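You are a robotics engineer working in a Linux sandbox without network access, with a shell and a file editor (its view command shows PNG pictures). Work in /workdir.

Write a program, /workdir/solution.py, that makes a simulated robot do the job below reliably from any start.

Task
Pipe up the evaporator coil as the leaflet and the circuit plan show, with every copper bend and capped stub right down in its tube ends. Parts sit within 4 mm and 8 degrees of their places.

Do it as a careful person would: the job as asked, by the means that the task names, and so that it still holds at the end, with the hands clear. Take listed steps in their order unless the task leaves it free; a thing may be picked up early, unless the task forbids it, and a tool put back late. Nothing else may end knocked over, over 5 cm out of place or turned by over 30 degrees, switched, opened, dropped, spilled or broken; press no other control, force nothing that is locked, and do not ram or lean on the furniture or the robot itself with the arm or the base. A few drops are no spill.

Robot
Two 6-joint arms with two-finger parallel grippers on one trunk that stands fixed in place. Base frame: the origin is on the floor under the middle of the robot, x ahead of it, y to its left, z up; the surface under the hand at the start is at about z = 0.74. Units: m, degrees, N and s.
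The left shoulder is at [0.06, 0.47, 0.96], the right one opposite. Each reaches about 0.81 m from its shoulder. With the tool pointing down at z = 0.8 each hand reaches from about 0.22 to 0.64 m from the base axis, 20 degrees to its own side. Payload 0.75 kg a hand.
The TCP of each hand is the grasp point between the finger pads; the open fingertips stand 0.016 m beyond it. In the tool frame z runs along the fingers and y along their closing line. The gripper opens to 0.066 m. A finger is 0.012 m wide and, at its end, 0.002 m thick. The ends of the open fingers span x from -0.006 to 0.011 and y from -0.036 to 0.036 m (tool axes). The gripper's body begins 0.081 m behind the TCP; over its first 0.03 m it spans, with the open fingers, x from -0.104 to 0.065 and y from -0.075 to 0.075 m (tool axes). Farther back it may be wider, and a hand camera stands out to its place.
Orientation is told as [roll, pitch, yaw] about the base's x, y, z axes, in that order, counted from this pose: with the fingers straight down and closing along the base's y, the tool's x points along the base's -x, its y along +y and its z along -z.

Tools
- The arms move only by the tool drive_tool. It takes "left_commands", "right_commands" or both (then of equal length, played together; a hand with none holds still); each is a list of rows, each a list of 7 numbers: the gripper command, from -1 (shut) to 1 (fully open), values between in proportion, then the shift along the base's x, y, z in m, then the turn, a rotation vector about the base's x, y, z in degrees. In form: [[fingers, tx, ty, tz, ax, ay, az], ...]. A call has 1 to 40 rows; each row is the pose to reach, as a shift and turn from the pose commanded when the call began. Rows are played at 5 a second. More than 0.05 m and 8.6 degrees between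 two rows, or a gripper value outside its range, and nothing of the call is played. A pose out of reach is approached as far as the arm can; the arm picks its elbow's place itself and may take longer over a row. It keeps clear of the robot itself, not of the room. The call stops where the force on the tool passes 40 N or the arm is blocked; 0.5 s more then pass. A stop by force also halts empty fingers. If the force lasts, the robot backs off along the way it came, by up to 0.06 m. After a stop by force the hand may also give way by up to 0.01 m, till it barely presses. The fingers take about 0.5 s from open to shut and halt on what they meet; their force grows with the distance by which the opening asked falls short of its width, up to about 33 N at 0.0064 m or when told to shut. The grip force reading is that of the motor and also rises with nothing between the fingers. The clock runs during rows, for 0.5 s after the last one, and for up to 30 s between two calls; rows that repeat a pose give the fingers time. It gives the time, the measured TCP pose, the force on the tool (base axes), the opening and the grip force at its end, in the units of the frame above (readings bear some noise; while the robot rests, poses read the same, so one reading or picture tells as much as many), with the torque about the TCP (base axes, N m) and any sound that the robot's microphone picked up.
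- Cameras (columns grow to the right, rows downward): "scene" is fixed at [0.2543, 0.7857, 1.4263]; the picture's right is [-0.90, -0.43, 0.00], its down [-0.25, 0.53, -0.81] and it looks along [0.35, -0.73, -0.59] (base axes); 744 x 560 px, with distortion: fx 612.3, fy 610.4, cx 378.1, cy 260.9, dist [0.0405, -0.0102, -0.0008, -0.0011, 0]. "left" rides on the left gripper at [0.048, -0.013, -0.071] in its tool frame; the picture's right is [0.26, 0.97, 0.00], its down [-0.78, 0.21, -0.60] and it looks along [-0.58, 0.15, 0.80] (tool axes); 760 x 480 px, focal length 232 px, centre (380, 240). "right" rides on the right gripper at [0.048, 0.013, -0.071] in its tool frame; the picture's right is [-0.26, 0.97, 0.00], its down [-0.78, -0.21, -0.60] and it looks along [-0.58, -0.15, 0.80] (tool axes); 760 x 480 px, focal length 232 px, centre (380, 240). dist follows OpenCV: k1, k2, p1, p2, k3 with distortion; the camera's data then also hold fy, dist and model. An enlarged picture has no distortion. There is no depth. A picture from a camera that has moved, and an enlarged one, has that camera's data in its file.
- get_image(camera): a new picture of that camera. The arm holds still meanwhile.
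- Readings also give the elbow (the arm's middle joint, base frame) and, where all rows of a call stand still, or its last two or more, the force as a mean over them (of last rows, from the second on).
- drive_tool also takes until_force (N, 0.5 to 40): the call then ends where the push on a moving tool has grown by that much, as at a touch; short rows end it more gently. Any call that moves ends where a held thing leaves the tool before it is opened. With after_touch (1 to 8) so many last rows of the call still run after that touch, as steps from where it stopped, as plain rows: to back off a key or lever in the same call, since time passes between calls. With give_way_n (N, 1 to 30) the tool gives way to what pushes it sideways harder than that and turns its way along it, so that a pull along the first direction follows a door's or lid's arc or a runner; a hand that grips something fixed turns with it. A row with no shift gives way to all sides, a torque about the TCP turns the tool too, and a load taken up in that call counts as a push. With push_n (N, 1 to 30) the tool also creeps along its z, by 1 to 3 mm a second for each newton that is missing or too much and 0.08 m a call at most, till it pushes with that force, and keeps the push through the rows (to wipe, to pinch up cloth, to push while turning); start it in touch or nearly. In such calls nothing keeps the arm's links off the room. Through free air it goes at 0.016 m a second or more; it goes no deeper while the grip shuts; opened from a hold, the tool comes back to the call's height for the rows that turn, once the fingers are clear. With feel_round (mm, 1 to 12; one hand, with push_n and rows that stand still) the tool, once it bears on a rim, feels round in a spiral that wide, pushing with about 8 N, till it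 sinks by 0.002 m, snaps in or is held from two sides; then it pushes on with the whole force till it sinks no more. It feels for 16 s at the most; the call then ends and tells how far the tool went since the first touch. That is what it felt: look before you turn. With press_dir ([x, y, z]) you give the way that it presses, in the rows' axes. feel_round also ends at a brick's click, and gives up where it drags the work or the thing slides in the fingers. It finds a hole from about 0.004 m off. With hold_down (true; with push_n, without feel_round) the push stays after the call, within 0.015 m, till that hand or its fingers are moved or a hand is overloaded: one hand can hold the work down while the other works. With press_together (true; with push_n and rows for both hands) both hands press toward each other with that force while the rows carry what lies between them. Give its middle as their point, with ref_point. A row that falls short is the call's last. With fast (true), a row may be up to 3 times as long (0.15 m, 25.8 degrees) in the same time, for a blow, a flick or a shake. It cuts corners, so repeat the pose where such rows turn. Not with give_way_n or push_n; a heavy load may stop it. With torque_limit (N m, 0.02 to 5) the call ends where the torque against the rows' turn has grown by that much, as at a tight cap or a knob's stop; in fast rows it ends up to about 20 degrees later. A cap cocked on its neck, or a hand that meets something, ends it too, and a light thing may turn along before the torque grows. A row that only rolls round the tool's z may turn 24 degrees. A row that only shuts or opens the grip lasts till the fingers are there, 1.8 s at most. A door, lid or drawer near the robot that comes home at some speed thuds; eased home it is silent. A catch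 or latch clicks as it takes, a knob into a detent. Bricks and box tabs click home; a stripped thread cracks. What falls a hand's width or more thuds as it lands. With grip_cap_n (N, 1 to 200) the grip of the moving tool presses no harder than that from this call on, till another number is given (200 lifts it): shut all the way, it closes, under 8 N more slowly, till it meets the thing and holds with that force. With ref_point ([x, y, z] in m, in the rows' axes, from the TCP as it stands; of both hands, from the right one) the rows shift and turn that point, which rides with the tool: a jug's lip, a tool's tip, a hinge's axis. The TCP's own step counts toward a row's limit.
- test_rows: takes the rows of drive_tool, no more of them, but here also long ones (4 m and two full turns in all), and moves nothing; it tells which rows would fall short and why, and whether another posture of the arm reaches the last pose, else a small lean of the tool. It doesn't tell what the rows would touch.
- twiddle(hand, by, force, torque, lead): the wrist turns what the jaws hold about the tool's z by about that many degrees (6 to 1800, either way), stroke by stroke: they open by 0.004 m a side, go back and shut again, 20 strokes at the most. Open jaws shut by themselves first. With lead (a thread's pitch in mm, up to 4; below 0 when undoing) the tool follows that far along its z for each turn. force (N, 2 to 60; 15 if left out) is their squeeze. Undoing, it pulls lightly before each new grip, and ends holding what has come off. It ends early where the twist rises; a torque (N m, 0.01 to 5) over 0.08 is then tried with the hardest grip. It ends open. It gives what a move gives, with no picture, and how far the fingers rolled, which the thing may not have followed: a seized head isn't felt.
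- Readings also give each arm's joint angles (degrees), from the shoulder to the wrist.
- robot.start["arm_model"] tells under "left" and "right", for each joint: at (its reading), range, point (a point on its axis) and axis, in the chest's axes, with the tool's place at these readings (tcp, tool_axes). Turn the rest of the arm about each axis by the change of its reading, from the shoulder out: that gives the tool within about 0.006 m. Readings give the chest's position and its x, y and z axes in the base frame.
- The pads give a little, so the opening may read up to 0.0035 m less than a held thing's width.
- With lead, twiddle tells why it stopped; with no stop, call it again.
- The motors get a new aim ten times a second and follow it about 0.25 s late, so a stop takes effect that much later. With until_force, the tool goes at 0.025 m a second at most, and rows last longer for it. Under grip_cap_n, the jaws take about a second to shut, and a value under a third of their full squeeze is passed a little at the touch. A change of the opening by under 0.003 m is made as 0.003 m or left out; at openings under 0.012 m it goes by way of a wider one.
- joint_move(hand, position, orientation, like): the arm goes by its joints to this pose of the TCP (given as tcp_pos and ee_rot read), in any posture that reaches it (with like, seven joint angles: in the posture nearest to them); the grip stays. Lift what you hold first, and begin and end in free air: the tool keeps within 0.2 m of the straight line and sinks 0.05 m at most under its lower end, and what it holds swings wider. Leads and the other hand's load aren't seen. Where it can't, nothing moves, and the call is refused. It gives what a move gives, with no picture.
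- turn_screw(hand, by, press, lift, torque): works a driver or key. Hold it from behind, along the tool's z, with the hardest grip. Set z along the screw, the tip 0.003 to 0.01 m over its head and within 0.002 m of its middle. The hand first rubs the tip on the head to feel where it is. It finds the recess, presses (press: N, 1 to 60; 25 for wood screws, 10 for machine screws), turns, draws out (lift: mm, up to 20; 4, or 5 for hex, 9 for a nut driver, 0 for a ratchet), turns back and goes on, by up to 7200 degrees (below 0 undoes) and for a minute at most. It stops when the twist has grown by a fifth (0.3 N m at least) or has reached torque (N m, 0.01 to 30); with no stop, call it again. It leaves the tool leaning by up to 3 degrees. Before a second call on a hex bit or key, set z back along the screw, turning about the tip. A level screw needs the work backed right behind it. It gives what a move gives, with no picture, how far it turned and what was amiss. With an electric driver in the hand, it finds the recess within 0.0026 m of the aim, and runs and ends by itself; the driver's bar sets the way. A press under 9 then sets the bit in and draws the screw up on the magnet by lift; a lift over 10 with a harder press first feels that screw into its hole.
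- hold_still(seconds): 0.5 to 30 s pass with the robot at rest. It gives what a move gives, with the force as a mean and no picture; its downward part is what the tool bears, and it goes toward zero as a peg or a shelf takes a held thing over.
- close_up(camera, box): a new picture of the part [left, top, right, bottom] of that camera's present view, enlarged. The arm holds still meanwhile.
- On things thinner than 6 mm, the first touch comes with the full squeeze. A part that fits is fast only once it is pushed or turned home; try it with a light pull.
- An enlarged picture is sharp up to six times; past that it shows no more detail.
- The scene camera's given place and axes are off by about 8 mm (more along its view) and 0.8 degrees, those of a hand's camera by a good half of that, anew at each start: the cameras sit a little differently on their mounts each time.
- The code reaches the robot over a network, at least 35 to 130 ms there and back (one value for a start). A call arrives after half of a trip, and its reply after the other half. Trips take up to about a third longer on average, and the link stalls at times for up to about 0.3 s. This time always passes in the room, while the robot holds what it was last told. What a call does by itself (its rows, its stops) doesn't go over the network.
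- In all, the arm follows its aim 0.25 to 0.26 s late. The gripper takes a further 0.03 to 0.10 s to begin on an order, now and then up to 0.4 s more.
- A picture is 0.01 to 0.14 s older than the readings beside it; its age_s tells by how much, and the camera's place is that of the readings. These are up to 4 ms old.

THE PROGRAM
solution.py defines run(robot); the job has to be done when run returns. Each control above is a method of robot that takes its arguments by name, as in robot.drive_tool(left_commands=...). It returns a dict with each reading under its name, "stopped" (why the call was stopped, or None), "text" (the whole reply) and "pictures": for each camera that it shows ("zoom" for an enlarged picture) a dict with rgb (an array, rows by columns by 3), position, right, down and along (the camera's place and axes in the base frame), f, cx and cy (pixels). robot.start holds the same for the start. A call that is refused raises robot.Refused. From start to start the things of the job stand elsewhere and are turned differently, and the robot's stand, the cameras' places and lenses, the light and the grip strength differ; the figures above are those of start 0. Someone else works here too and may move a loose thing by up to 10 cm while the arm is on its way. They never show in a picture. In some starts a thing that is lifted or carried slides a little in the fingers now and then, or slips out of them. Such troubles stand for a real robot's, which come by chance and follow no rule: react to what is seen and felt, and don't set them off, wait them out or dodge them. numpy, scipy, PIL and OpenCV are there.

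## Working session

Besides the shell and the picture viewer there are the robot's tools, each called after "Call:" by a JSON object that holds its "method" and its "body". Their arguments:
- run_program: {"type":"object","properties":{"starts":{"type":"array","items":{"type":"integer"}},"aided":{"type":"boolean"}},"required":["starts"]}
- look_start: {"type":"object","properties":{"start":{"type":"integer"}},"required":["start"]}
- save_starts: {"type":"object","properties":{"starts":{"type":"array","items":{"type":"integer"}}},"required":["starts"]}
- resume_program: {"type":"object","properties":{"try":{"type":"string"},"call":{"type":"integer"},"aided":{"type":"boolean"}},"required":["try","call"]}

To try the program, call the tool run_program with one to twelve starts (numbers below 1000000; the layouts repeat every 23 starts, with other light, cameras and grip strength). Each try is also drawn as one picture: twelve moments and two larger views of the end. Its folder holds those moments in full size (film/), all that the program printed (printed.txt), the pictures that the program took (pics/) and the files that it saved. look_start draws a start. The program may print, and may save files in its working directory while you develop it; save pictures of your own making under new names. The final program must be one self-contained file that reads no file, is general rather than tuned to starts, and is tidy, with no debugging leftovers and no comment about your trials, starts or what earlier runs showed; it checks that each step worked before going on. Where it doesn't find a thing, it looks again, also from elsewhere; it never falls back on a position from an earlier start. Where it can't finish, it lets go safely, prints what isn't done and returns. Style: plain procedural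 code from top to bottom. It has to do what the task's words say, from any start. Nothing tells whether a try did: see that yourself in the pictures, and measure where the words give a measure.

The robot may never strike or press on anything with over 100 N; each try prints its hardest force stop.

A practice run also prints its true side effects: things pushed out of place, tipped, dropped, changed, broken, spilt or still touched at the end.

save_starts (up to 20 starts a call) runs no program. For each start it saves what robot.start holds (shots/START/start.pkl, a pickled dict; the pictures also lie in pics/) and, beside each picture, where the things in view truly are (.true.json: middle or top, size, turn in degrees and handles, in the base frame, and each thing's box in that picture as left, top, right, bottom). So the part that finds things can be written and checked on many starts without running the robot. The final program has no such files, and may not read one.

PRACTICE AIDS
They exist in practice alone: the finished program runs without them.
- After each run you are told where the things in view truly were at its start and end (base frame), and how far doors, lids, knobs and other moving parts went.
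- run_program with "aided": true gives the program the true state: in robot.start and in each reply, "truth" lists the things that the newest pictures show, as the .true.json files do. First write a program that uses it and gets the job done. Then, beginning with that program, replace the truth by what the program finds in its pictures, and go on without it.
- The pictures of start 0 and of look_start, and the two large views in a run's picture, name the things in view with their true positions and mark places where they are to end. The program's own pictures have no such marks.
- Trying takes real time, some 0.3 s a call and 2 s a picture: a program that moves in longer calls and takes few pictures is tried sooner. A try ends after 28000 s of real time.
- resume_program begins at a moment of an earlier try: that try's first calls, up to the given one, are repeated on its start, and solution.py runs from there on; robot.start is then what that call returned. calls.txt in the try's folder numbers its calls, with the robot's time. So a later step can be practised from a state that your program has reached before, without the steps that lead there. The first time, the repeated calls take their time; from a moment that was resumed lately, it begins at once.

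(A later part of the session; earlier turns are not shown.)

```bash
cd /workdir && ls -la . src dev runs && wc -l src/*.py dev/*.py && cat src/10_basics.py src/20_shapes.py
```

```text
.:
total 96
drwxr-xr-x  8 agent agent  4096 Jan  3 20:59 .
drwxr-xr-x 22 root  root   4096 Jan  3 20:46 ..
-rw-r--r--  1 agent agent    35 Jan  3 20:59 .gitignore
drwxr-xr-x  2 agent agent  4096 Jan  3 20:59 dev
drwxr-xr-x  2 agent agent  4096 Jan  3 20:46 pics
drwxr-xr-x 24 agent agent  4096 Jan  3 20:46 runs
drwxr-xr-x 14 agent agent  4096 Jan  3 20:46 shots
-rw-r--r--  1 agent agent 58616 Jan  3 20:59 solution.py
drwxr-xr-x  2 agent agent  4096 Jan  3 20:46 src
drwxr-xr-x  3 agent agent  4096 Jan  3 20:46 start0

dev:
total 280
drwxr-xr-x 2 agent agent  4096 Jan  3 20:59 .
drwxr-xr-x 8 agent agent  4096 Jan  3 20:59 ..
-rw-r--r-- 1 agent agent  1299 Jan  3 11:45 a.py
-rw-r--r-- 1 agent agent   472 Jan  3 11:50 b.py
-rw-r--r-- 1 agent agent  1037 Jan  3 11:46 base.py
-rw-r--r-- 1 agent agent   419 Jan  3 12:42 build.py
-rw-r--r-- 1 agent agent  1286 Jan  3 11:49 c.py
-rw-r--r-- 1 agent agent 55386 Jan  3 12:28 cal.pkl
-rw-r--r-- 1 agent agent   834 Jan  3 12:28 coils.pkl
-rw-r--r-- 1 agent agent 53817 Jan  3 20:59 core.py
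-rw-r--r-- 1 agent agent  1121 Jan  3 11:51 d.py
-rw-r--r-- 1 agent agent  4820 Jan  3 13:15 debug.py
-rw-r--r-- 1 agent agent  1346 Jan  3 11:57 e.py
-rw-r--r-- 1 agent agent   337 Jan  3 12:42 e1.py
-rw-r--r-- 1 agent agent  3706 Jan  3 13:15 e2.py
-rw-r--r-- 1 agent agent   397 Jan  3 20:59 ed.py
-rw-r--r-- 1 agent agent  1777 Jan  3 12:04 f.py
-rw-r--r-- 1 agent agent  1133 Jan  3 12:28 g.py
-rw-r--r-- 1 agent agent  1310 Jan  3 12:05 h.py
-rw-r--r-- 1 agent agent  1029 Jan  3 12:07 i.py
-rw-r--r-- 1 agent agent  2195 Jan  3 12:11 j.py
-rw-r--r-- 1 agent agent  3364 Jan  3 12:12 k.py
-rw-r--r-- 1 agent agent  1631 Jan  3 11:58 kin.py
-rwxr-xr-x 1 agent agent   229 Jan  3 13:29 lg.sh
-rw-r--r-- 1 agent agent  7582 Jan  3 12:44 mock.py
-rw-r--r-- 1 agent agent   567 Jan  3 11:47 mont.py
-rw-r--r-- 1 agent agent  2164 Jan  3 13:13 off.py
-rw-r--r-- 1 agent agent  4380 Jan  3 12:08 plan0.py
-rw-r--r-- 1 agent agent  1024 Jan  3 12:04 plot.py
-rw-r--r-- 1 agent agent  1105 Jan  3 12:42 t1.py
-rw-r--r-- 1 agent agent  1846 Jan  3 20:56 t2.py
-rw-r--r-- 1 agent agent  1925 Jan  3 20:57 t3.py
-rw-r--r-- 1 agent agent 11385 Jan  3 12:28 vis.py
-rw-r--r-- 1 agent agent  1413 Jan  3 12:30 x1.py
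-rw-r--r-- 1 agent agent   688 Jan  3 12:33 x1a.py
-rw-r--r-- 1 agent agent   592 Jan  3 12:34 x1b.py
-rw-r--r-- 1 agent agent  1994 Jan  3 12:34 x1c.py
-rw-r--r-- 1 agent agent  1586 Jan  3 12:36 x1d.py
-rw-r--r-- 1 agent agent  1022 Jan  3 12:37 x2.py

runs:
total 96
drwxr-xr-x 24 agent agent 4096 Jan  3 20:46 .
drwxr-xr-x  8 agent agent 4096 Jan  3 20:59 ..
drwxr-xr-x  3 agent agent 4096 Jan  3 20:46 001_start0
drwxr-xr-x  2 agent agent 4096 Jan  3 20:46 003_start0
drwxr-xr-x  2 agent agent 4096 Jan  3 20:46 004_start0
drwxr-xr-x  2 agent agent 4096 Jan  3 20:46 004_start1
drwxr-xr-x  2 agent agent 4096 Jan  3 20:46 005_start1
drwxr-xr-x  2 agent agent 4096 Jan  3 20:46 006_start0
drwxr-xr-x  2 agent agent 4096 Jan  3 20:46 007_start2
drwxr-xr-x  2 agent agent 4096 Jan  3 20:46 007_start3
drwxr-xr-x  2 agent agent 4096 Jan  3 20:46 007_start4
drwxr-xr-x  2 agent agent 4096 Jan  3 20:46 007_start5
drwxr-xr-x  2 agent agent 4096 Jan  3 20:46 008_start0
drwxr-xr-x  2 agent agent 4096 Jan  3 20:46 008_start2
drwxr-xr-x  2 agent agent 4096 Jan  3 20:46 008_start3
drwxr-xr-x  2 agent agent 4096 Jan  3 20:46 008_start5
drwxr-xr-x  2 agent agent 4096 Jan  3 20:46 009_start0
drwxr-xr-x  2 agent agent 4096 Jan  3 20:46 009_start2
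drwxr-xr-x  2 agent agent 4096 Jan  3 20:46 009_start5
drwxr-xr-x  2 agent agent 4096 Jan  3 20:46 010_start0
drwxr-xr-x  2 agent agent 4096 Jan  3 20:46 010_start3
drwxr-xr-x  2 agent agent 4096 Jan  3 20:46 011_start0
drwxr-xr-x  2 agent agent 4096 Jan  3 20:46 011_start2
drwxr-xr-x  2 agent agent 4096 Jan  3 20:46 011_start9

src:
total 76
drwxr-xr-x 2 agent agent  4096 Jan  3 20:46 .
drwxr-xr-x 8 agent agent  4096 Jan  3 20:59 ..
-rw-r--r-- 1 agent agent  3688 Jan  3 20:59 10_basics.py
-rw-r--r-- 1 agent agent  4247 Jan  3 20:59 20_shapes.py
-rw-r--r-- 1 agent agent 13171 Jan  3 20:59 30_vision.py
-rw-r--r-- 1 agent agent  9571 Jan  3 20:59 40_arm.py
-rw-r--r-- 1 agent agent  9685 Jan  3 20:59 50_plan.py
-rw-r--r-- 1 agent agent 11803 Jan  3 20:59 60_look.py
-rw-r--r-- 1 agent agent  1630 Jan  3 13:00 70_pick.py
   115 src/10_basics.py
    98 src/20_shapes.py
   248 src/30_vision.py
   216 src/40_arm.py
   194 src/50_plan.py
   254 src/60_look.py
    49 src/70_pick.py
    25 dev/a.py
     9 dev/b.py
    19 dev/base.py
     7 dev/build.py
    28 dev/c.py
  1176 dev/core.py
    22 dev/d.py
    71 dev/debug.py
    26 dev/e.py
     8 dev/e1.py
    59 dev/e2.py
     5 dev/ed.py
    33 dev/f.py
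    21 dev/g.py
    27 dev/h.py
    19 dev/i.py
    38 dev/j.py
    57 dev/k.py
    32 dev/kin.py
    97 dev/mock.py
    11 dev/mont.py
    33 dev/off.py
    82 dev/plan0.py
    17 dev/plot.py
    18 dev/t1.py
    23 dev/t2.py
    29 dev/t3.py
   214 dev/vis.py
    28 dev/x1.py
    15 dev/x1a.py
    10 dev/x1b.py
    42 dev/x1c.py
    26 dev/x1d.py
    17 dev/x2.py
  3518 total
"""Pipes up the evaporator coil with the bends and stubs that stand beside it.

The cameras' pictures are matched against outlines of the coil and the parts.
That gives where everything is, and also how each arm differs from its readings.
Each part is picked, handed to the other arm if need be, measured in the fingers,
lowered into its tube ends and checked. Lengths are in m and angles in radians.
"""
import cv2
import numpy as np
from scipy.linalg import block_diag
from scipy.spatial import cKDTree
from scipy.spatial.transform import Rotation

# ---------------------------------------------------------------- the job

# The circuit plan in the leaflet's order. Tube ends are (row, column), with
# row 2 at the yellow front edge and column 0 on the left.
PLAN = [
    ("short", [(0, 1), (0, 2)]), ("short", [(0, 5), (0, 6)]), ("short", [(2, 1), (2, 2)]),
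    ("short", [(0, 4), (1, 4)]), ("short", [(0, 3), (1, 3)]), ("short", [(0, 0), (1, 0)]),
    ("short", [(1, 5), (2, 5)]), ("short", [(1, 7), (2, 7)]),
    ("long", [(1, 2), (2, 3)]), ("long", [(1, 6), (0, 7)]),
    ("blue", [(1, 1)]), ("blue", [(2, 6)]), ("red", [(2, 4)]), ("red", [(2, 0)]),
]
PITCH = 0.05                # between tube ends, and between the bends in a block
SPAN = {"short": PITCH, "long": PITCH * 2 ** 0.5}
TUBE = 0.00635              # radius of the copper tube
LEG = 0.026                 # straight length of a bend's legs
TABLE = 0.74
MOUTH = 0.865               # height of the tube ends' rims
DEPTH = 0.012               # how far a part goes into a tube end
GRID = np.array([[[(1 - r) * PITCH, (3.5 - c) * PITCH, 0] for c in range(8)] for r in range(3)])
SIDE = {"left": 1, "right": -1}
OTHER = {"left": "right", "right": "left"}
UP = np.array([0.0, 0.0, 1.0])

rng = np.random.default_rng(0)
coil = {"kind": "coil", "T": None}
blocks, parts, arms, cameras = [], [], {}, {}


class Setback(Exception):
    """A step went wrong; the job goes on from what is then seen."""


# ---------------------------------------------------------------- poses as 4 x 4 matrices

inv = np.linalg.inv


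def norm(v):
    return np.linalg.norm(v, axis=-1)


def unit(v):
    return v / np.maximum(norm(v), 1e-12)[..., None]


def ramp(x, zero, one):
    return np.clip((x - zero) / (one - zero), 0, 1)


def turn(vector):
    return Rotation.from_rotvec(vector).as_matrix()


def pose(axes, place):
    T = np.zeros(np.broadcast_shapes(np.shape(axes)[:-2], np.shape(place)[:-1]) + (4, 4))
    T[..., :3, :3], T[..., :3, 3], T[..., 3, 3] = axes, place, 1
    return T


def shift(vector):
    return pose(np.eye(3), vector)


def raised(T, by):
    return shift(by * UP) @ T


def backed(T, by):
    return T @ shift(-by * UP)


def level(place, yaw):
    return pose(turn(np.multiply.outer(yaw, UP)), place)


def apply(T, points):
    place = T[..., :3, 3] if np.ndim(points) == 1 else T[..., None, :3, 3]
    return points @ T[..., :3, :3].swapaxes(-1, -2) + place


def motion(step, pivot=np.zeros(3)):
    """A shift (step[:3]) and a turn (step[3:]) about the pivot."""
    R = turn(step[..., 3:])
    return pose(R, pivot + step[..., :3] - R @ pivot)


def motion_in(frame, step):
    """A shift and a turn along and about the axes of a frame."""
    return frame @ motion(step) @ inv(frame)


def difference(A, B):
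    """The shift and turn that lead from pose B to pose A."""
    R = A[..., :3, :3] @ B[..., :3, :3].swapaxes(-1, -2)
    return np.concatenate([A[..., :3, 3] - B[..., :3, 3], Rotation.from_matrix(R).as_rotvec()], -1)


def spread(place, angle):
    """Standard deviations of a pose, from m and degrees."""
    return np.r_[np.broadcast_to(place, 3), np.radians(np.broadcast_to(angle, 3))]


# ---------------------------------------------------------------- shapes of the things

def tube(centres, axes, radii, rims, colour):
    """A body made of a chain of circles; those numbered in rims are sharp edges."""
    first = unit(np.cross(axes, [0.36, 0.93, 0.05]))
    angle = np.linspace(0, 2 * np.pi, 20, endpoint=False)[:, None]
    out = first[:, None] * np.cos(angle) + np.cross(axes, first)[:, None] * np.sin(angle)
    rings = centres[:, None] + radii[:, None, None] * out
    return dict(centres=centres, axes=axes, radii=radii, rings=rings, colour=colour,
                edge=rings[rims].reshape(-1, 3),
                tangent=np.cross(axes[rims][:, None], out[rims]).reshape(-1, 3))


def turned(profile, colour, place=np.zeros(3)):
    """An upright round body, from (height, radius) pairs."""
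    heights, radii = np.array(profile).T
    return tube(place + np.outer(heights, UP), np.tile(UP, (len(radii), 1)), radii,
                np.arange(len(radii)), colour)


def bend(span):
    """A bend in the x-z plane, its origin midway between its feet."""
    angle = np.r_[0, 0, 0, np.linspace(0, np.pi, 17), np.pi, np.pi, np.pi]
    across, height = span / 2 * np.cos(angle), LEG + span / 2 * np.sin(angle)
    height[:3] = height[:-4:-1] = 0, 0.0016, LEG / 2
    return tube(np.c_[across, 0 * angle, height], np.c_[-np.sin(angle), 0 * angle, np.cos(angle)],
                TUBE - 0.001 * (height == 0), [0, 1, -2, -1], "copper")


def stub(colour):
    return [turned([(0, TUBE - 0.001), (0.0016, TUBE), (0.013, TUBE), (0.027, TUBE)], "copper"),
            turned([(0.028, 0.0088), (0.033, 0.0088)], "brass"),
            turned([(0.034, 0.009), (0.036, 0.0105), (0.058, 0.0105), (0.062, 0.0085)], colour)]


def slab(low, high, colour):
    corners = np.array([[low[0], low[1]], [high[0], low[1]], [high[0], high[1]], [low[0], high[1]]])
    rings = np.array([np.c_[corners, np.full(4, z)] for z in (low[2], high[2])])
    edge, tangent = [], []
    for a, b in zip(rings.reshape(-1, 3), np.roll(rings, 1, 1).reshape(-1, 3)):
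        n = int(norm(b - a) / 0.006)
        edge.append(a + np.outer((np.arange(n) + 0.5) / n, b - a))
        tangent.append(np.tile(unit(b - a), (n, 1)))
    return dict(rings=rings, colour=colour, edge=np.vstack(edge), tangent=np.vstack(tangent))


TUBE_END = [(-0.020, 0.0063), (-0.0165, 0.0063), (-0.013, 0.0074), (-0.003, 0.0074), (0, 0.009)]
COIL_BOX = ([-0.082, -0.21, TABLE - MOUTH], [0.082, 0.21, -0.02])
STAND_BOX = ([0.19, -0.5, TABLE - MOUTH], [0.5, 0.5, 0.3])
BLOCK_BOX = ([-0.052, -0.145, 0], [0.052, 0.145, 0.02])
BLOCK_SLOTS = shift([[0, (k - 2.5) * PITCH, 0.0075] for k in range(6)])
SHAPES = {
    "short": [bend(SPAN["short"])], "long": [bend(SPAN["long"])], "red": stub("red"), "blue": stub("blue"),
    "block": [slab(*BLOCK_BOX, "wood")],
    "coil": [turned(TUBE_END, "copper", place) for place in GRID.reshape(-1, 3)]
            + [slab([-0.082, -0.21, -0.0201], [-0.070, 0.21, -0.02], "yellow")],
}


def feet(kind):
    return np.outer([0.5, -0.5], [SPAN[kind], 0, 0]) if kind in SPAN else np.zeros((1, 3))


def top(kind):
    return (LEG + SPAN[kind] / 2 + TUBE if kind in SPAN else 0.062) * UP


def middle(part):
    return apply(part["T"], top(part["kind"]) / 2)


def beads(kind):
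    """Balls as thick as the tube that together fill a part."""
    if kind in SPAN:
        return SHAPES[kind][0]["centres"]
    cap = [[x, y, z] for x, y in ((0.004, 0), (-0.004, 0), (0, 0.004), (0, -0.004)) for z in (0.041, 0.056)]
    return np.r_[np.outer([0.002, 0.012, 0.022, 0.032], UP), cap]


def seat(kind, ends):
    """The pose of a part that is right down in these tube ends."""
    places = apply(coil["T"], np.array([GRID[end] for end in ends]))
    across = places[0] - places[-1]
    return level(places.mean(0) - DEPTH * UP, np.arctan2(across[1], across[0]))


def things():
    """Everything whose place is known."""
    return [thing for thing in [coil] + blocks + parts if thing["T"] is not None]


def inside_box(points, T, box):
    """Signed distance of points from a box at the pose T."""
    local = apply(inv(T), points)
    beyond = np.maximum(box[0] - local, local - box[1])
    return norm(np.maximum(beyond, 0)) + np.minimum(beyond.max(-1), 0)
```

```bash
cd /workdir && cat src/30_vision.py src/40_arm.py
```

```text
# ---------------------------------------------------------------- pictures

def hues(image):
    """Red over green and green over blue, as logarithms, which shade leaves alone."""
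    log = np.log(image + 8)
    return log[..., 0] - log[..., 1], log[..., 1] - log[..., 2]


def white_balance(picture):
    """Gains that give the blue-grey table top the same colour in every camera."""
    image = cv2.blur(picture["rgb"].astype(np.float32), (5, 5))
    a, b = hues(image)
    table = (a < -0.03) & (b < -0.02) & (a > -0.35) & (b > -0.35) & (image[..., 1] > 70)
    gain = np.array([125, 142, 160]) / np.median(image[table], 0) if table.sum() > 2000 else np.ones(3)
    return (gain / gain.mean()).astype(np.float32)


def given_pose(picture):
    axes = np.array([picture["right"], picture["down"], picture["along"]]).T
    return pose(Rotation.from_matrix(axes).as_matrix(), picture["position"])


def view_of(picture, gain, T):
    """A picture seen from the pose T, with how much each pixel is like each colour."""
    rgb, f, cx, cy = picture["rgb"], picture["f"], picture["cx"], picture["cy"]
    if "dist" in picture:
        lens, ideal = (np.array([[f, 0, cx], [0, fy, cy], [0, 0, 1]]) for fy in (picture["fy"], f))
        rgb = cv2.undistort(rgb, lens, np.array(picture["dist"], float), None, ideal)
    image = cv2.GaussianBlur(rgb.astype(np.float32) * gain, (0, 0), 0.7)
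    a, b = hues(cv2.GaussianBlur(image, (0, 0), 0.6))
    rust, light = a - 0.5 * b, image.max(2)
    red = ramp(a - 1.5 * b, 0.35, 0.5) * ramp(a, 0.45, 0.6) * np.maximum(ramp(light, 90, 120), ramp(b, 0.25, 0.1))
    copper = ramp(rust, 0.08, 0.18) * ramp(a + b, 0.15, 0.3) * ramp(light, 25, 45) * (1 - red)
    square = np.ones((9, 9), np.uint8)
    glint = cv2.morphologyEx(ramp(light, 205, 235), cv2.MORPH_TOPHAT, square)
    copper = np.maximum(copper, glint * cv2.dilate(copper, square))
    like = dict(red=red, copper=copper, blue=ramp(-a - b, 0.5, 0.7),
                yellow=ramp(b - a, 0.2, 0.4) * ramp(light, 90, 130),
                wood=ramp(a + b, 0.3, 0.5) * ramp(rust, -0.2, -0.1) * ramp(rust, 0.22, 0.14) * ramp(light, 60, 90),
                finger=ramp(light, 80, 60) * ramp(a, -0.1, -0.03) * (1 - copper))
    return dict(T=T, f=f, centre=np.array([cx, cy]) - 0.5, image=image, like=like, doubt=0.001)


def project(view, points):
    local = apply(inv(view["T"]), points)
    return view["f"] * local[..., :2] / np.maximum(local[..., 2:], 1e-3) + view["centre"], local[..., 2]


def sample(image, pixels):
    flat = pixels.reshape(-1, 2)
    padded = np.r_[flat, np.zeros((1000 - len(flat) % 1000, 2))].astype(np.float32).reshape(-1, 1000, 2)
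    values = cv2.remap(image, padded, None, cv2.INTER_LINEAR).reshape(-1, *image.shape[2:])
    return values[:len(flat)].reshape(pixels.shape[:-1] + image.shape[2:])


def paint(view, bodies):
    """A picture of the number (from 1) of the (thing, body) pair that each pixel should show."""
    labels = np.zeros(view["arms"].shape, np.uint8)
    pieces = []
    for number, (thing, body) in enumerate(bodies, 1):
        rings = apply(thing["T"], body["rings"])
        pixels, depth = project(view, rings)
        if depth.min() < 0.01 or (pixels.max((0, 1)) < 0).any() or (pixels.min((0, 1)) > labels.shape[::-1]).any():
            continue
        far = norm((rings[1:] + rings[:-1]).mean(1) / 2 - view["T"][:3, 3]) + 10 * ("radii" not in body)
        corners = np.round(pixels * 16).astype(np.int32)
        pieces += [(far[k], number, corners[k:k + 2].reshape(-1, 2)) for k in range(len(far))]
    for _, number, corners in sorted(pieces, key=lambda piece: -piece[0]):
        cv2.fillConvexPoly(labels, cv2.convexHull(corners), number, 8, 4)
    return labels


def outline(body, T, eye):
    """Points and directions on a body's sharp edges and on its flanks as seen from the eye."""
    points, tangents = [body["edge"]], [body["tangent"]]
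    if "radii" in body:
        length = norm(np.diff(body["centres"], axis=0))
        at = np.concatenate([k + (np.arange(n) + 0.5) / n for k, n in enumerate(np.round(length / 0.002))])
        k, share = at.astype(int), at[:, None] % 1
        centre, axis, radius = (x[k] * (1 - share) + x[k + 1] * share
                                for x in (body["centres"], body["axes"], body["radii"][:, None]))
        slope = (np.diff(body["radii"])[k] / length[k])[:, None]
        sight = apply(inv(T), eye) - centre
        height = (sight * axis).sum(1, keepdims=True)
        sight -= height * axis
        cos = (radius + slope * height) / np.maximum(norm(sight)[:, None], 1e-6)
        seen = np.abs(cos[:, 0]) < 0.95
        for side in (1, -1):
            out = cos * unit(sight) + side * np.sqrt(np.clip(1 - cos ** 2, 0, 1)) * unit(np.cross(axis, sight))
            points.append((centre + radius * out)[seen])
            tangents.append((axis + slope * out)[seen])
    return apply(T, np.vstack(points)), np.vstack(tangents) @ T[:3, :3].T


def behind_coil(eye, points):
    eye, points = (apply(inv(coil["T"]), x) for x in (eye, points))
    crossing = (np.array(COIL_BOX)[:, None] - eye) / (points - eye + 1e-9)
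    enter, leave = crossing.min(0).max(1), crossing.max(0).min(1)
    return (enter < leave) & (enter > 0) & (enter < 0.98)


def among(thing, group):
    return any(thing is member for member in group)


def contour(view, group):
    """Where the group's things should stand out in the picture against another colour."""
    bodies = [(thing, body) for thing in group + [t for t in things() if not among(t, group)]
              for body in SHAPES[thing["kind"]]]
    labels = paint(view, bodies)
    colours = np.array([""] + [body["colour"] for _, body in bodies])
    points, tangents, own = [], [], []
    for number, (thing, body) in enumerate(bodies, 1):
        if among(thing, group) and body["colour"] != "brass":
            X, along = outline(body, thing["T"], view["T"][:3, 3])
            shown = X[:, 2] > thing.get("sunk_to", 0)
            points.append(X[shown]), tangents.append(along[shown]), own.append(np.full(shown.sum(), number))
    points, tangents, own = np.vstack(points), np.vstack(tangents), np.concatenate(own)
    pixels, depth = project(view, points)
    normal = unit(project(view, points + 1e-4 * tangents)[0] - pixels)[:, ::-1] * [1, -1]
    size = np.array(labels.shape[::-1])

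    def label(offset):
        column, row = np.round(pixels + offset * normal).clip(0, size - 1).astype(int).T
        return labels[row, column]

    normal[label(2.5) == own] *= -1
    keep = ((depth > 0.02) & (pixels > 4).all(1) & (pixels < size - 5).all(1) & (label(-1.5) == own)
            & (colours[label(1.5)] != colours[own]) & (colours[label(3)] != colours[own])
            & (depth < sample(view["arms"], pixels)) & ~behind_coil(view["T"][:3, 3], points))
    found = dict(points=points, pixels=pixels, normal=normal, depth=depth, colour=colours[own])
    return {name: values[keep] for name, values in found.items()}


def edges(view, group, reach):
    """For the group's contour points, how many pixels away the picture's edge lies, within reach m."""
    found = contour(view, group)
    found["reach"] = np.clip(reach * view["f"] / found["depth"], 1.5, 25)
    widest = np.ceil(found["reach"].max(initial=2)) + 4
    offsets = np.arange(-widest, widest + 0.1, 0.5)
    lines = found["pixels"][:, None] + offsets[:, None] * found["normal"][:, None]
    profile, finger = sample(view["image"], lines), sample(view["like"]["finger"], lines)
    like = np.zeros_like(finger)
    for colour in set(found["colour"]):
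        like[found["colour"] == colour] = sample(view["like"][colour], lines[found["colour"] == colour])
    slope, offsets = norm(profile[:, 2:] - profile[:, :-2])[:, 4:-4], offsets[5:-5]
    score = (slope ** 0.3 * (slope > 3) * np.clip(like[:, :-10] - like[:, 10:], 0, 1) * (1 - finger[:, 10:])
             * np.exp(-0.5 * (offsets / found["reach"][:, None]) ** 2))[:, 1:-1]
    score *= (slope[:, 1:-1] >= slope[:, :-2]) & (slope[:, 1:-1] > slope[:, 2:])
    best = score.argmax(1) + 1
    before, peak, after = (slope[np.arange(len(best)), best + k] for k in (-1, 0, 1))
    found["offset"] = offsets[best] + 0.25 * (before - after) / np.minimum(before - 2 * peak + after, -1e-6) + 0.25
    matched = score.max(1) > 0.5
    hidden = finger[:, np.array([-6, 6]) + finger.shape[1] // 2].max(1) > 0.5
    return {name: values[matched] for name, values in found.items()}, int((matched | ~hidden).sum())


def sensitivity(view, found, frame):
    """Pixels that each contour point moves along its normal, per shift and turn in the frame."""
    local, normal = apply(inv(view["T"]), found["points"]), found["normal"]
    pull = np.c_[normal, -(normal * local[:, :2]).sum(1) / local[:, 2]] * view["f"] / local[:, 2:]
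    pull = pull @ view["T"][:3, :3].T @ frame[:3, :3]
    return np.c_[pull, np.cross(apply(inv(frame), found["points"]), pull)]


def search(views, group, frame, sigma):
    """The shift and turn, roughly, that lays the group best on its colours."""
    contours = []
    for view in views:
        found = contour(view, group)
        some = rng.permutation(len(found["points"]))[:250]
        contours.append({name: values[some] for name, values in found.items()})
    mean, cover = np.zeros(6), np.diag(sigma ** 2)
    for margin in np.linspace(0.005, 0.0025, 5):
        steps = np.r_[[mean], rng.multivariate_normal(mean, cover, 1000)]
        score = -0.5 * ((steps / sigma) ** 2).sum(1)
        for view, found in zip(views, contours):
            pixels = project(view, apply(motion_in(frame, steps), found["points"]))[0]
            out = found["normal"] * (margin * view["f"] / found["depth"])[:, None]
            for colour in set(found["colour"]):
                inner, outer = (sample(view["like"][colour], (pixels + side * out)[:, found["colour"] == colour])
                                for side in (-1, 1))
                score += (inner * (1 - outer)).sum(1)
        best = steps[np.argsort(-score)[:40]]
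        mean, cover = best[:5].mean(0), 1.3 * np.cov(best.T) + 0.003 * np.diag(sigma ** 2)
    return best[0]


def match(views, group, frame, sigma, rough=False, move_camera=False):
    """Moves the group (or else the camera) till its contour lies on the pictures' edges.

    sigma tells how far it may be off in the frame. Several views may also shift by their doubt.
    Returns how many contour points agree in the end, what share of those in sight that is,
    and the covariance of the result.
    """
    def move(step):
        moved = motion_in(frame, step[:6])
        for item in views if move_camera else group:
            item["T"] = (inv(moved) if move_camera else moved) @ item["T"]
        for view, slip in zip(views, step[6:].reshape(-1, 3)):
            view["T"] = shift(-frame[:3, :3] @ slip) @ view["T"]

    doubts = np.repeat([view["doubt"] if len(views) > 1 else 1e-6 for view in views], 3)
    total, prior = np.zeros(6 + len(doubts)), np.diag(1 / np.r_[sigma, doubts] ** 2)
    if rough:
        total[:6] = search(views, group, frame, sigma)
        move(total)
    for reach in (0.003, 0.002, 0.001, 0.001):
        found, in_sight = zip(*(edges(view, group, reach) for view in views))
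        each = [sensitivity(view, one, frame) for view, one in zip(views, found)]
        rows = np.c_[np.vstack(each), block_diag(*(one[:, :3] for one in each))]
        offset, reach_px = (np.concatenate([one[name] for one in found]) for name in ("offset", "reach"))
        noise = np.concatenate([np.hypot(0.9, 0.00025 * view["f"] / one["depth"]) for view, one in zip(views, found)])
        scale, step = np.maximum(0.8, reach_px / 3), np.zeros_like(total)
        for power in (1, 1, 2, 2, 2, 2):
            weighted = rows.T / noise ** 2 / (1 + ((offset - rows @ step) / scale) ** 2) ** power
            cover = inv(weighted @ rows + prior)
            step = cover @ (weighted @ offset - prior @ total)
        move(step)
        total = total + step
    agree = int((np.abs(offset - rows @ step) < 1.5 * scale).sum())
    return dict(count=agree, share=agree / max(sum(in_sight), 1), cover=cover)


def merit(result):
    """Contour points that agree, less half of those that are in sight and don't."""
    return result["count"] * (1.5 - 0.5 / max(result["share"], 0.05))


def best_match(views, group, guesses):
    """Matches from each guess (pose of the group's first thing, frame, sigma) till one fits well.

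    The first guess is tried as it is and then with a search; the best result is kept.
    """
    items, tries = group + views, []
    before = [item["T"] for item in items]
    for number, (T, frame, sigma) in enumerate(guesses[:1] + guesses):
        for item, old in zip(items, before):
            item["T"] = T @ inv(before[0]) @ old if among(item, group) else old
        tries.append((match(views, group, frame, sigma, rough=number > 0), [item["T"] for item in items]))
        if tries[-1][0]["share"] > 0.8 and tries[-1][0]["count"] > 40:
            break
    result, poses = max(tries, key=lambda one: merit(one[0]))
    for item, T in zip(items, poses):
        item["T"] = T
    return result


# ---------------------------------------------------------------- the arms

UPPER, KINK, FORE, HAND = np.hypot(0.3, 0.05955), np.arctan2(0.05955, 0.3), 0.3, 0.1997
TOOL_DOWN = np.diag([-1.0, 1.0, -1.0])
LOWEST = np.radians([-120, -70, 29, -125, 14, -165])
HIGHEST = np.radians([120, 66, 150, 125, 120, 165])
WIDE, SHUT = 0.066, 0.0
# How far an arm may be from its readings: its base, its camera's mount,
# the zero of each joint, and how each joint yields per N m of load.
ERROR_SIGMA = np.r_[spread([0.03, 0.03, 0.004], [0.4, 0.4, 2]), spread(0.005, 0.5),
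                    np.radians([0.7, 0.7, 0.7, 2.5, 2.5, 2.5, 0.01, 0.1, 0.1, 0.6, 0.6, 0.6])]


def shoulder(hand):
    return np.array([0.06, 0.47 * SIDE[hand], 0.96])


def about(axis, angle):
    return turn(np.multiply.outer(angle, np.eye(3)[axis]))


def forward(hand, q):
    """The tool's pose, the elbow's and wrist's places, and gravity's torque on each joint."""
    waist = about(2, q[..., 0])
    upper, fore = waist @ about(1, q[..., 1] + KINK), waist @ about(1, q[..., 1] + q[..., 2])
    rolled = fore @ about(2, q[..., 3])
    axes = rolled @ about(1, q[..., 4]) @ about(2, q[..., 5])
    elbow = shoulder(hand) + UPPER * upper[..., 2]
    wrist = elbow + FORE * fore[..., 2]
    on_wrist = axes[..., 2] - 0.05 * axes[..., 0]
    on_elbow = on_wrist + 3.3 * fore[..., 2]
    on_shoulder = on_elbow + 5 * upper[..., 2]
    hinges = np.stack([waist[..., 2], waist[..., 1], waist[..., 1], fore[..., 2], rolled[..., 1], axes[..., 2]], -2)
    levers = np.stack([on_shoulder, on_shoulder, on_elbow, on_wrist, on_wrist, on_wrist], -2)
    return pose(axes, wrist + HAND * axes[..., 2]), elbow, wrist, -np.cross(hinges, levers)[..., 2]


def backward(hand, T):
    wrist = T[..., :3, 3] - HAND * T[..., :3, 2] - shoulder(hand)
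    reach = norm(wrist)
    lean, heading = np.arccos(wrist[..., 2] / reach), np.arctan2(wrist[..., 1], wrist[..., 0])
    inner = np.arccos(np.clip((reach ** 2 + UPPER ** 2 - FORE ** 2) / (2 * reach * UPPER), -1, 1))
    outer = np.arccos(np.clip((reach ** 2 - UPPER ** 2 + FORE ** 2) / (2 * reach * FORE), -1, 1))
    W = (about(2, heading) @ about(1, lean + outer)).swapaxes(-1, -2) @ T[..., :3, :3]
    return np.stack([heading, lean - inner - KINK, inner + outer + KINK, np.arctan2(W[..., 1, 2], W[..., 0, 2]),
                     np.arccos(np.clip(W[..., 2, 2], -1, 1)), np.arctan2(W[..., 2, 1], -W[..., 2, 0])], -1)


def base(hand, errors=None):
    return motion((arms[hand]["errors"] if errors is None else errors)[:6], np.array([0.55, 0, 0.9]))


def modelled_tool(hand, q, errors):
    return base(hand, errors) @ forward(hand, q + errors[12:18] + errors[18:] * forward(hand, q)[3])[0]


def mount(hand, errors=None):
    return arms[hand]["mount"] @ motion((arms[hand]["errors"] if errors is None else errors)[6:12])


def tool(hand, q=None):
    """Where the tool truly is at the joint readings q, or now."""
    arm = arms[hand]
    return arm["fix"] @ modelled_tool(hand, arm["q"] if q is None else q, arm["errors"])


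def joints(hand, T):
    """The joint readings at which the tool truly is at T."""
    errors = arms[hand]["errors"]
    q = backward(hand, inv(arms[hand]["fix"] @ base(hand)) @ T)
    return q - errors[12:18] - errors[18:] * forward(hand, q)[3]


def calibrate(hand):
    """Fits the arm's errors to all the places from which its camera has seen the coil."""
    arm = arms[hand]
    q, seen, weight = (np.array(column) for column in zip(*arm["sightings"]))

    def misfit(errors):
        off = difference(modelled_tool(hand, q, errors) @ mount(hand, errors), seen)
        return np.einsum("nij,nj->ni", weight, off)

    for _ in range(3):
        off = misfit(arm["errors"])
        slopes = np.stack([(misfit(arm["errors"] + d) - off) / 1e-3 for d in 1e-3 * np.diag(ERROR_SIGMA)], -1)
        trust = 1 / np.sqrt(1 + (off ** 2).sum(1, keepdims=True) / 25)
        rows = np.r_[(slopes * trust[..., None]).reshape(-1, 24), np.eye(24)]
        wanted = np.r_[(off * trust).ravel(), arm["errors"] / ERROR_SIGMA]
        arm["errors"] = arm["errors"] - ERROR_SIGMA * np.linalg.lstsq(rows, wanted, rcond=None)[0]


def read_pose(reply, hand):
    axes = Rotation.from_euler("xyz", reply[hand + "_ee_rot"], degrees=True).as_matrix() @ TOOL_DOWN
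    return pose(axes, reply[hand + "_tcp_pos"])


def carry_along():
    for hand, arm in arms.items():
        if arm["holds"] is not None:
            arm["holds"]["T"] = tool(hand) @ arm["holds"]["grip"]


def take_readings(reply):
    for hand, arm in arms.items():
        arm["q"], arm["opening"] = backward(hand, read_pose(reply, hand)), reply[hand + "_opening"]
    carry_along()


def lose(part):
    """Notes that a part's place is no longer known."""
    part.update(T=None, last_seen=part["T"][:3, 3], block=None, ends=None, sunk_to=0)
    for arm in arms.values():
        if arm["holds"] is part:
            arm["holds"] = None


def set_up(robot):
    for name, picture in robot.start["pictures"].items():
        cameras[name] = dict(gain=white_balance(picture), picture=picture, T=given_pose(picture))
    for hand in SIDE:
        T = read_pose(robot.start, hand)
        arms[hand] = dict(mount=inv(T) @ cameras[hand]["T"], errors=np.zeros(24), fix=np.eye(4), sightings=[],
                          way=np.zeros(6), doubt=0.5, asked=WIDE, holds=None)
    take_readings(robot.start)
    for hand, arm in arms.items():
        arm["command"] = forward(hand, arm["q"] - lag(hand, arm["q"], arm["way"]))[0]


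# The joints sag under their load and trail their command by their friction.
SAG = np.radians([0, 0.198, 0.155, 0.53, 0.3, 0])
FRICTION = np.radians([0.286, 0.129, 0.424, 0.118, 0.108, 0.23])
FRICTION_PER_LOAD = np.radians([0, 0.091, 0, 0, 0, 0])
SCATTER = np.radians([0.06, 0.08, 0.1, 0.2, 0.17, 0.2])


def lag(hand, q, way):
    """Reading less command, for joints that last turned the given way (1 or -1)."""
    load = forward(hand, q)[3]
    return SAG * load - way * (FRICTION + FRICTION_PER_LOAD * np.abs(load))


def play(robot, hand, commands):
    """Sends the commanded poses as rows."""
    arm = arms[hand]
    for first in range(0, len(commands), 22):
        steps = difference(commands[first:first + 22], arm["command"])
        rows = np.c_[np.full(len(steps), arm["asked"] / 0.033 - 1), steps[:, :3], np.degrees(steps[:, 3:])]
        reply = robot.drive_tool(**{hand + "_commands": rows.tolist()})
        take_readings(reply)
        arm["command"] = commands[first:first + 22][-1]
        if reply["stopped"]:
            arm["command"], arm["doubt"] = forward(hand, arm["q"] - lag(hand, arm["q"], 0))[0], 1
        if arm["holds"] is not None and arm["opening"] < 0.005:
            lose(arm["holds"])
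            raise Setback("a part slipped out of the fingers")
        if reply["stopped"]:
            raise Setback(f"the {hand} arm was stopped: {reply['stopped']}")


def follow(robot, hand, path, touching=False):
    """Takes the joints along a path of readings, one row for each."""
    arm = arms[hand]
    start, ways = arm["q"], []
    for k in range(len(path)):
        ahead = path[min(k + 2, len(path) - 1)] - (path[k - 1] if k else start)
        arm["way"] = np.where(np.abs(ahead) > SCATTER, np.sign(ahead), arm["way"])
        ways.append(arm["way"])
    path, ways = np.vstack([start, path]), np.vstack([0.8 * ways[0], ways])
    commands = np.concatenate([[arm["command"]], forward(hand, path - lag(hand, path, ways))[0]])
    rows = []
    for a, b in zip(commands, commands[1:]):
        step = difference(b, a)
        rows.extend(line(a, b, int(max(norm(step[:3]) / 0.045, norm(step[3:]) / np.radians(6.5))) + 1))
    play(robot, hand, np.array(rows))
    if not touching:
        # The robot doesn't tell its commanded pose, so the reckoned one is trimmed by the readings.
        surprise = difference(forward(hand, arm["q"])[0], forward(hand, path[-1])[0])
        arm["command"] = motion(arm["doubt"] * surprise, arm["command"][:3, 3]) @ arm["command"]
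        arm["doubt"] = max(0.25, arm["doubt"] / 2)


def line(start, goal, count):
    shares = np.linspace(0, 1, count + 1)[1:, None]
    step = difference(goal, start)
    return pose(turn(shares * step[3:]) @ start[:3, :3], start[:3, 3] + shares * step[:3])


def move(robot, hand, goal, stride=0.008, touching=False):
    """Moves the tool along a straight line, by about stride for each row."""
    step = difference(goal, tool(hand))
    count = int((norm(step[:3]) + 0.1 * norm(step[3:])) / stride) + 1
    follow(robot, hand, joints(hand, line(tool(hand), goal, count)), touching)


def settle(robot, hand, goal, within):
    """Moves till the tool is within those distances of the goal, along the goal's axes."""
    for _ in range(4):
        if (np.abs(apply(inv(goal), tool(hand)[:3, 3])) < within).all():
            return
        move(robot, hand, goal, 0.005)


def press(robot, hand, goal, force):
    """Aims the joints so far beyond the goal that the tool bears straight down with about that force."""
    arm, q = arms[hand], joints(hand, goal)
    lever = (forward(hand, q + 1e-4 * np.eye(6))[0][:, 2, 3] - forward(hand, q)[0][2, 3]) / 1e-4
    arm["way"] = np.clip((joints(hand, raised(goal, -0.003)) - arm["q"]) / SCATTER, -1, 1) * (force > 0)
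    end = q - lag(hand, q, arm["way"]) - SAG * lever * force
    play(robot, hand, forward(hand, np.linspace(backward(hand, arm["command"]), end, 6)[1:])[0])


def set_fingers(robot, hand, opening):
    arms[hand]["asked"] = opening
    play(robot, hand, np.array([arms[hand]["command"]] * 2))
```

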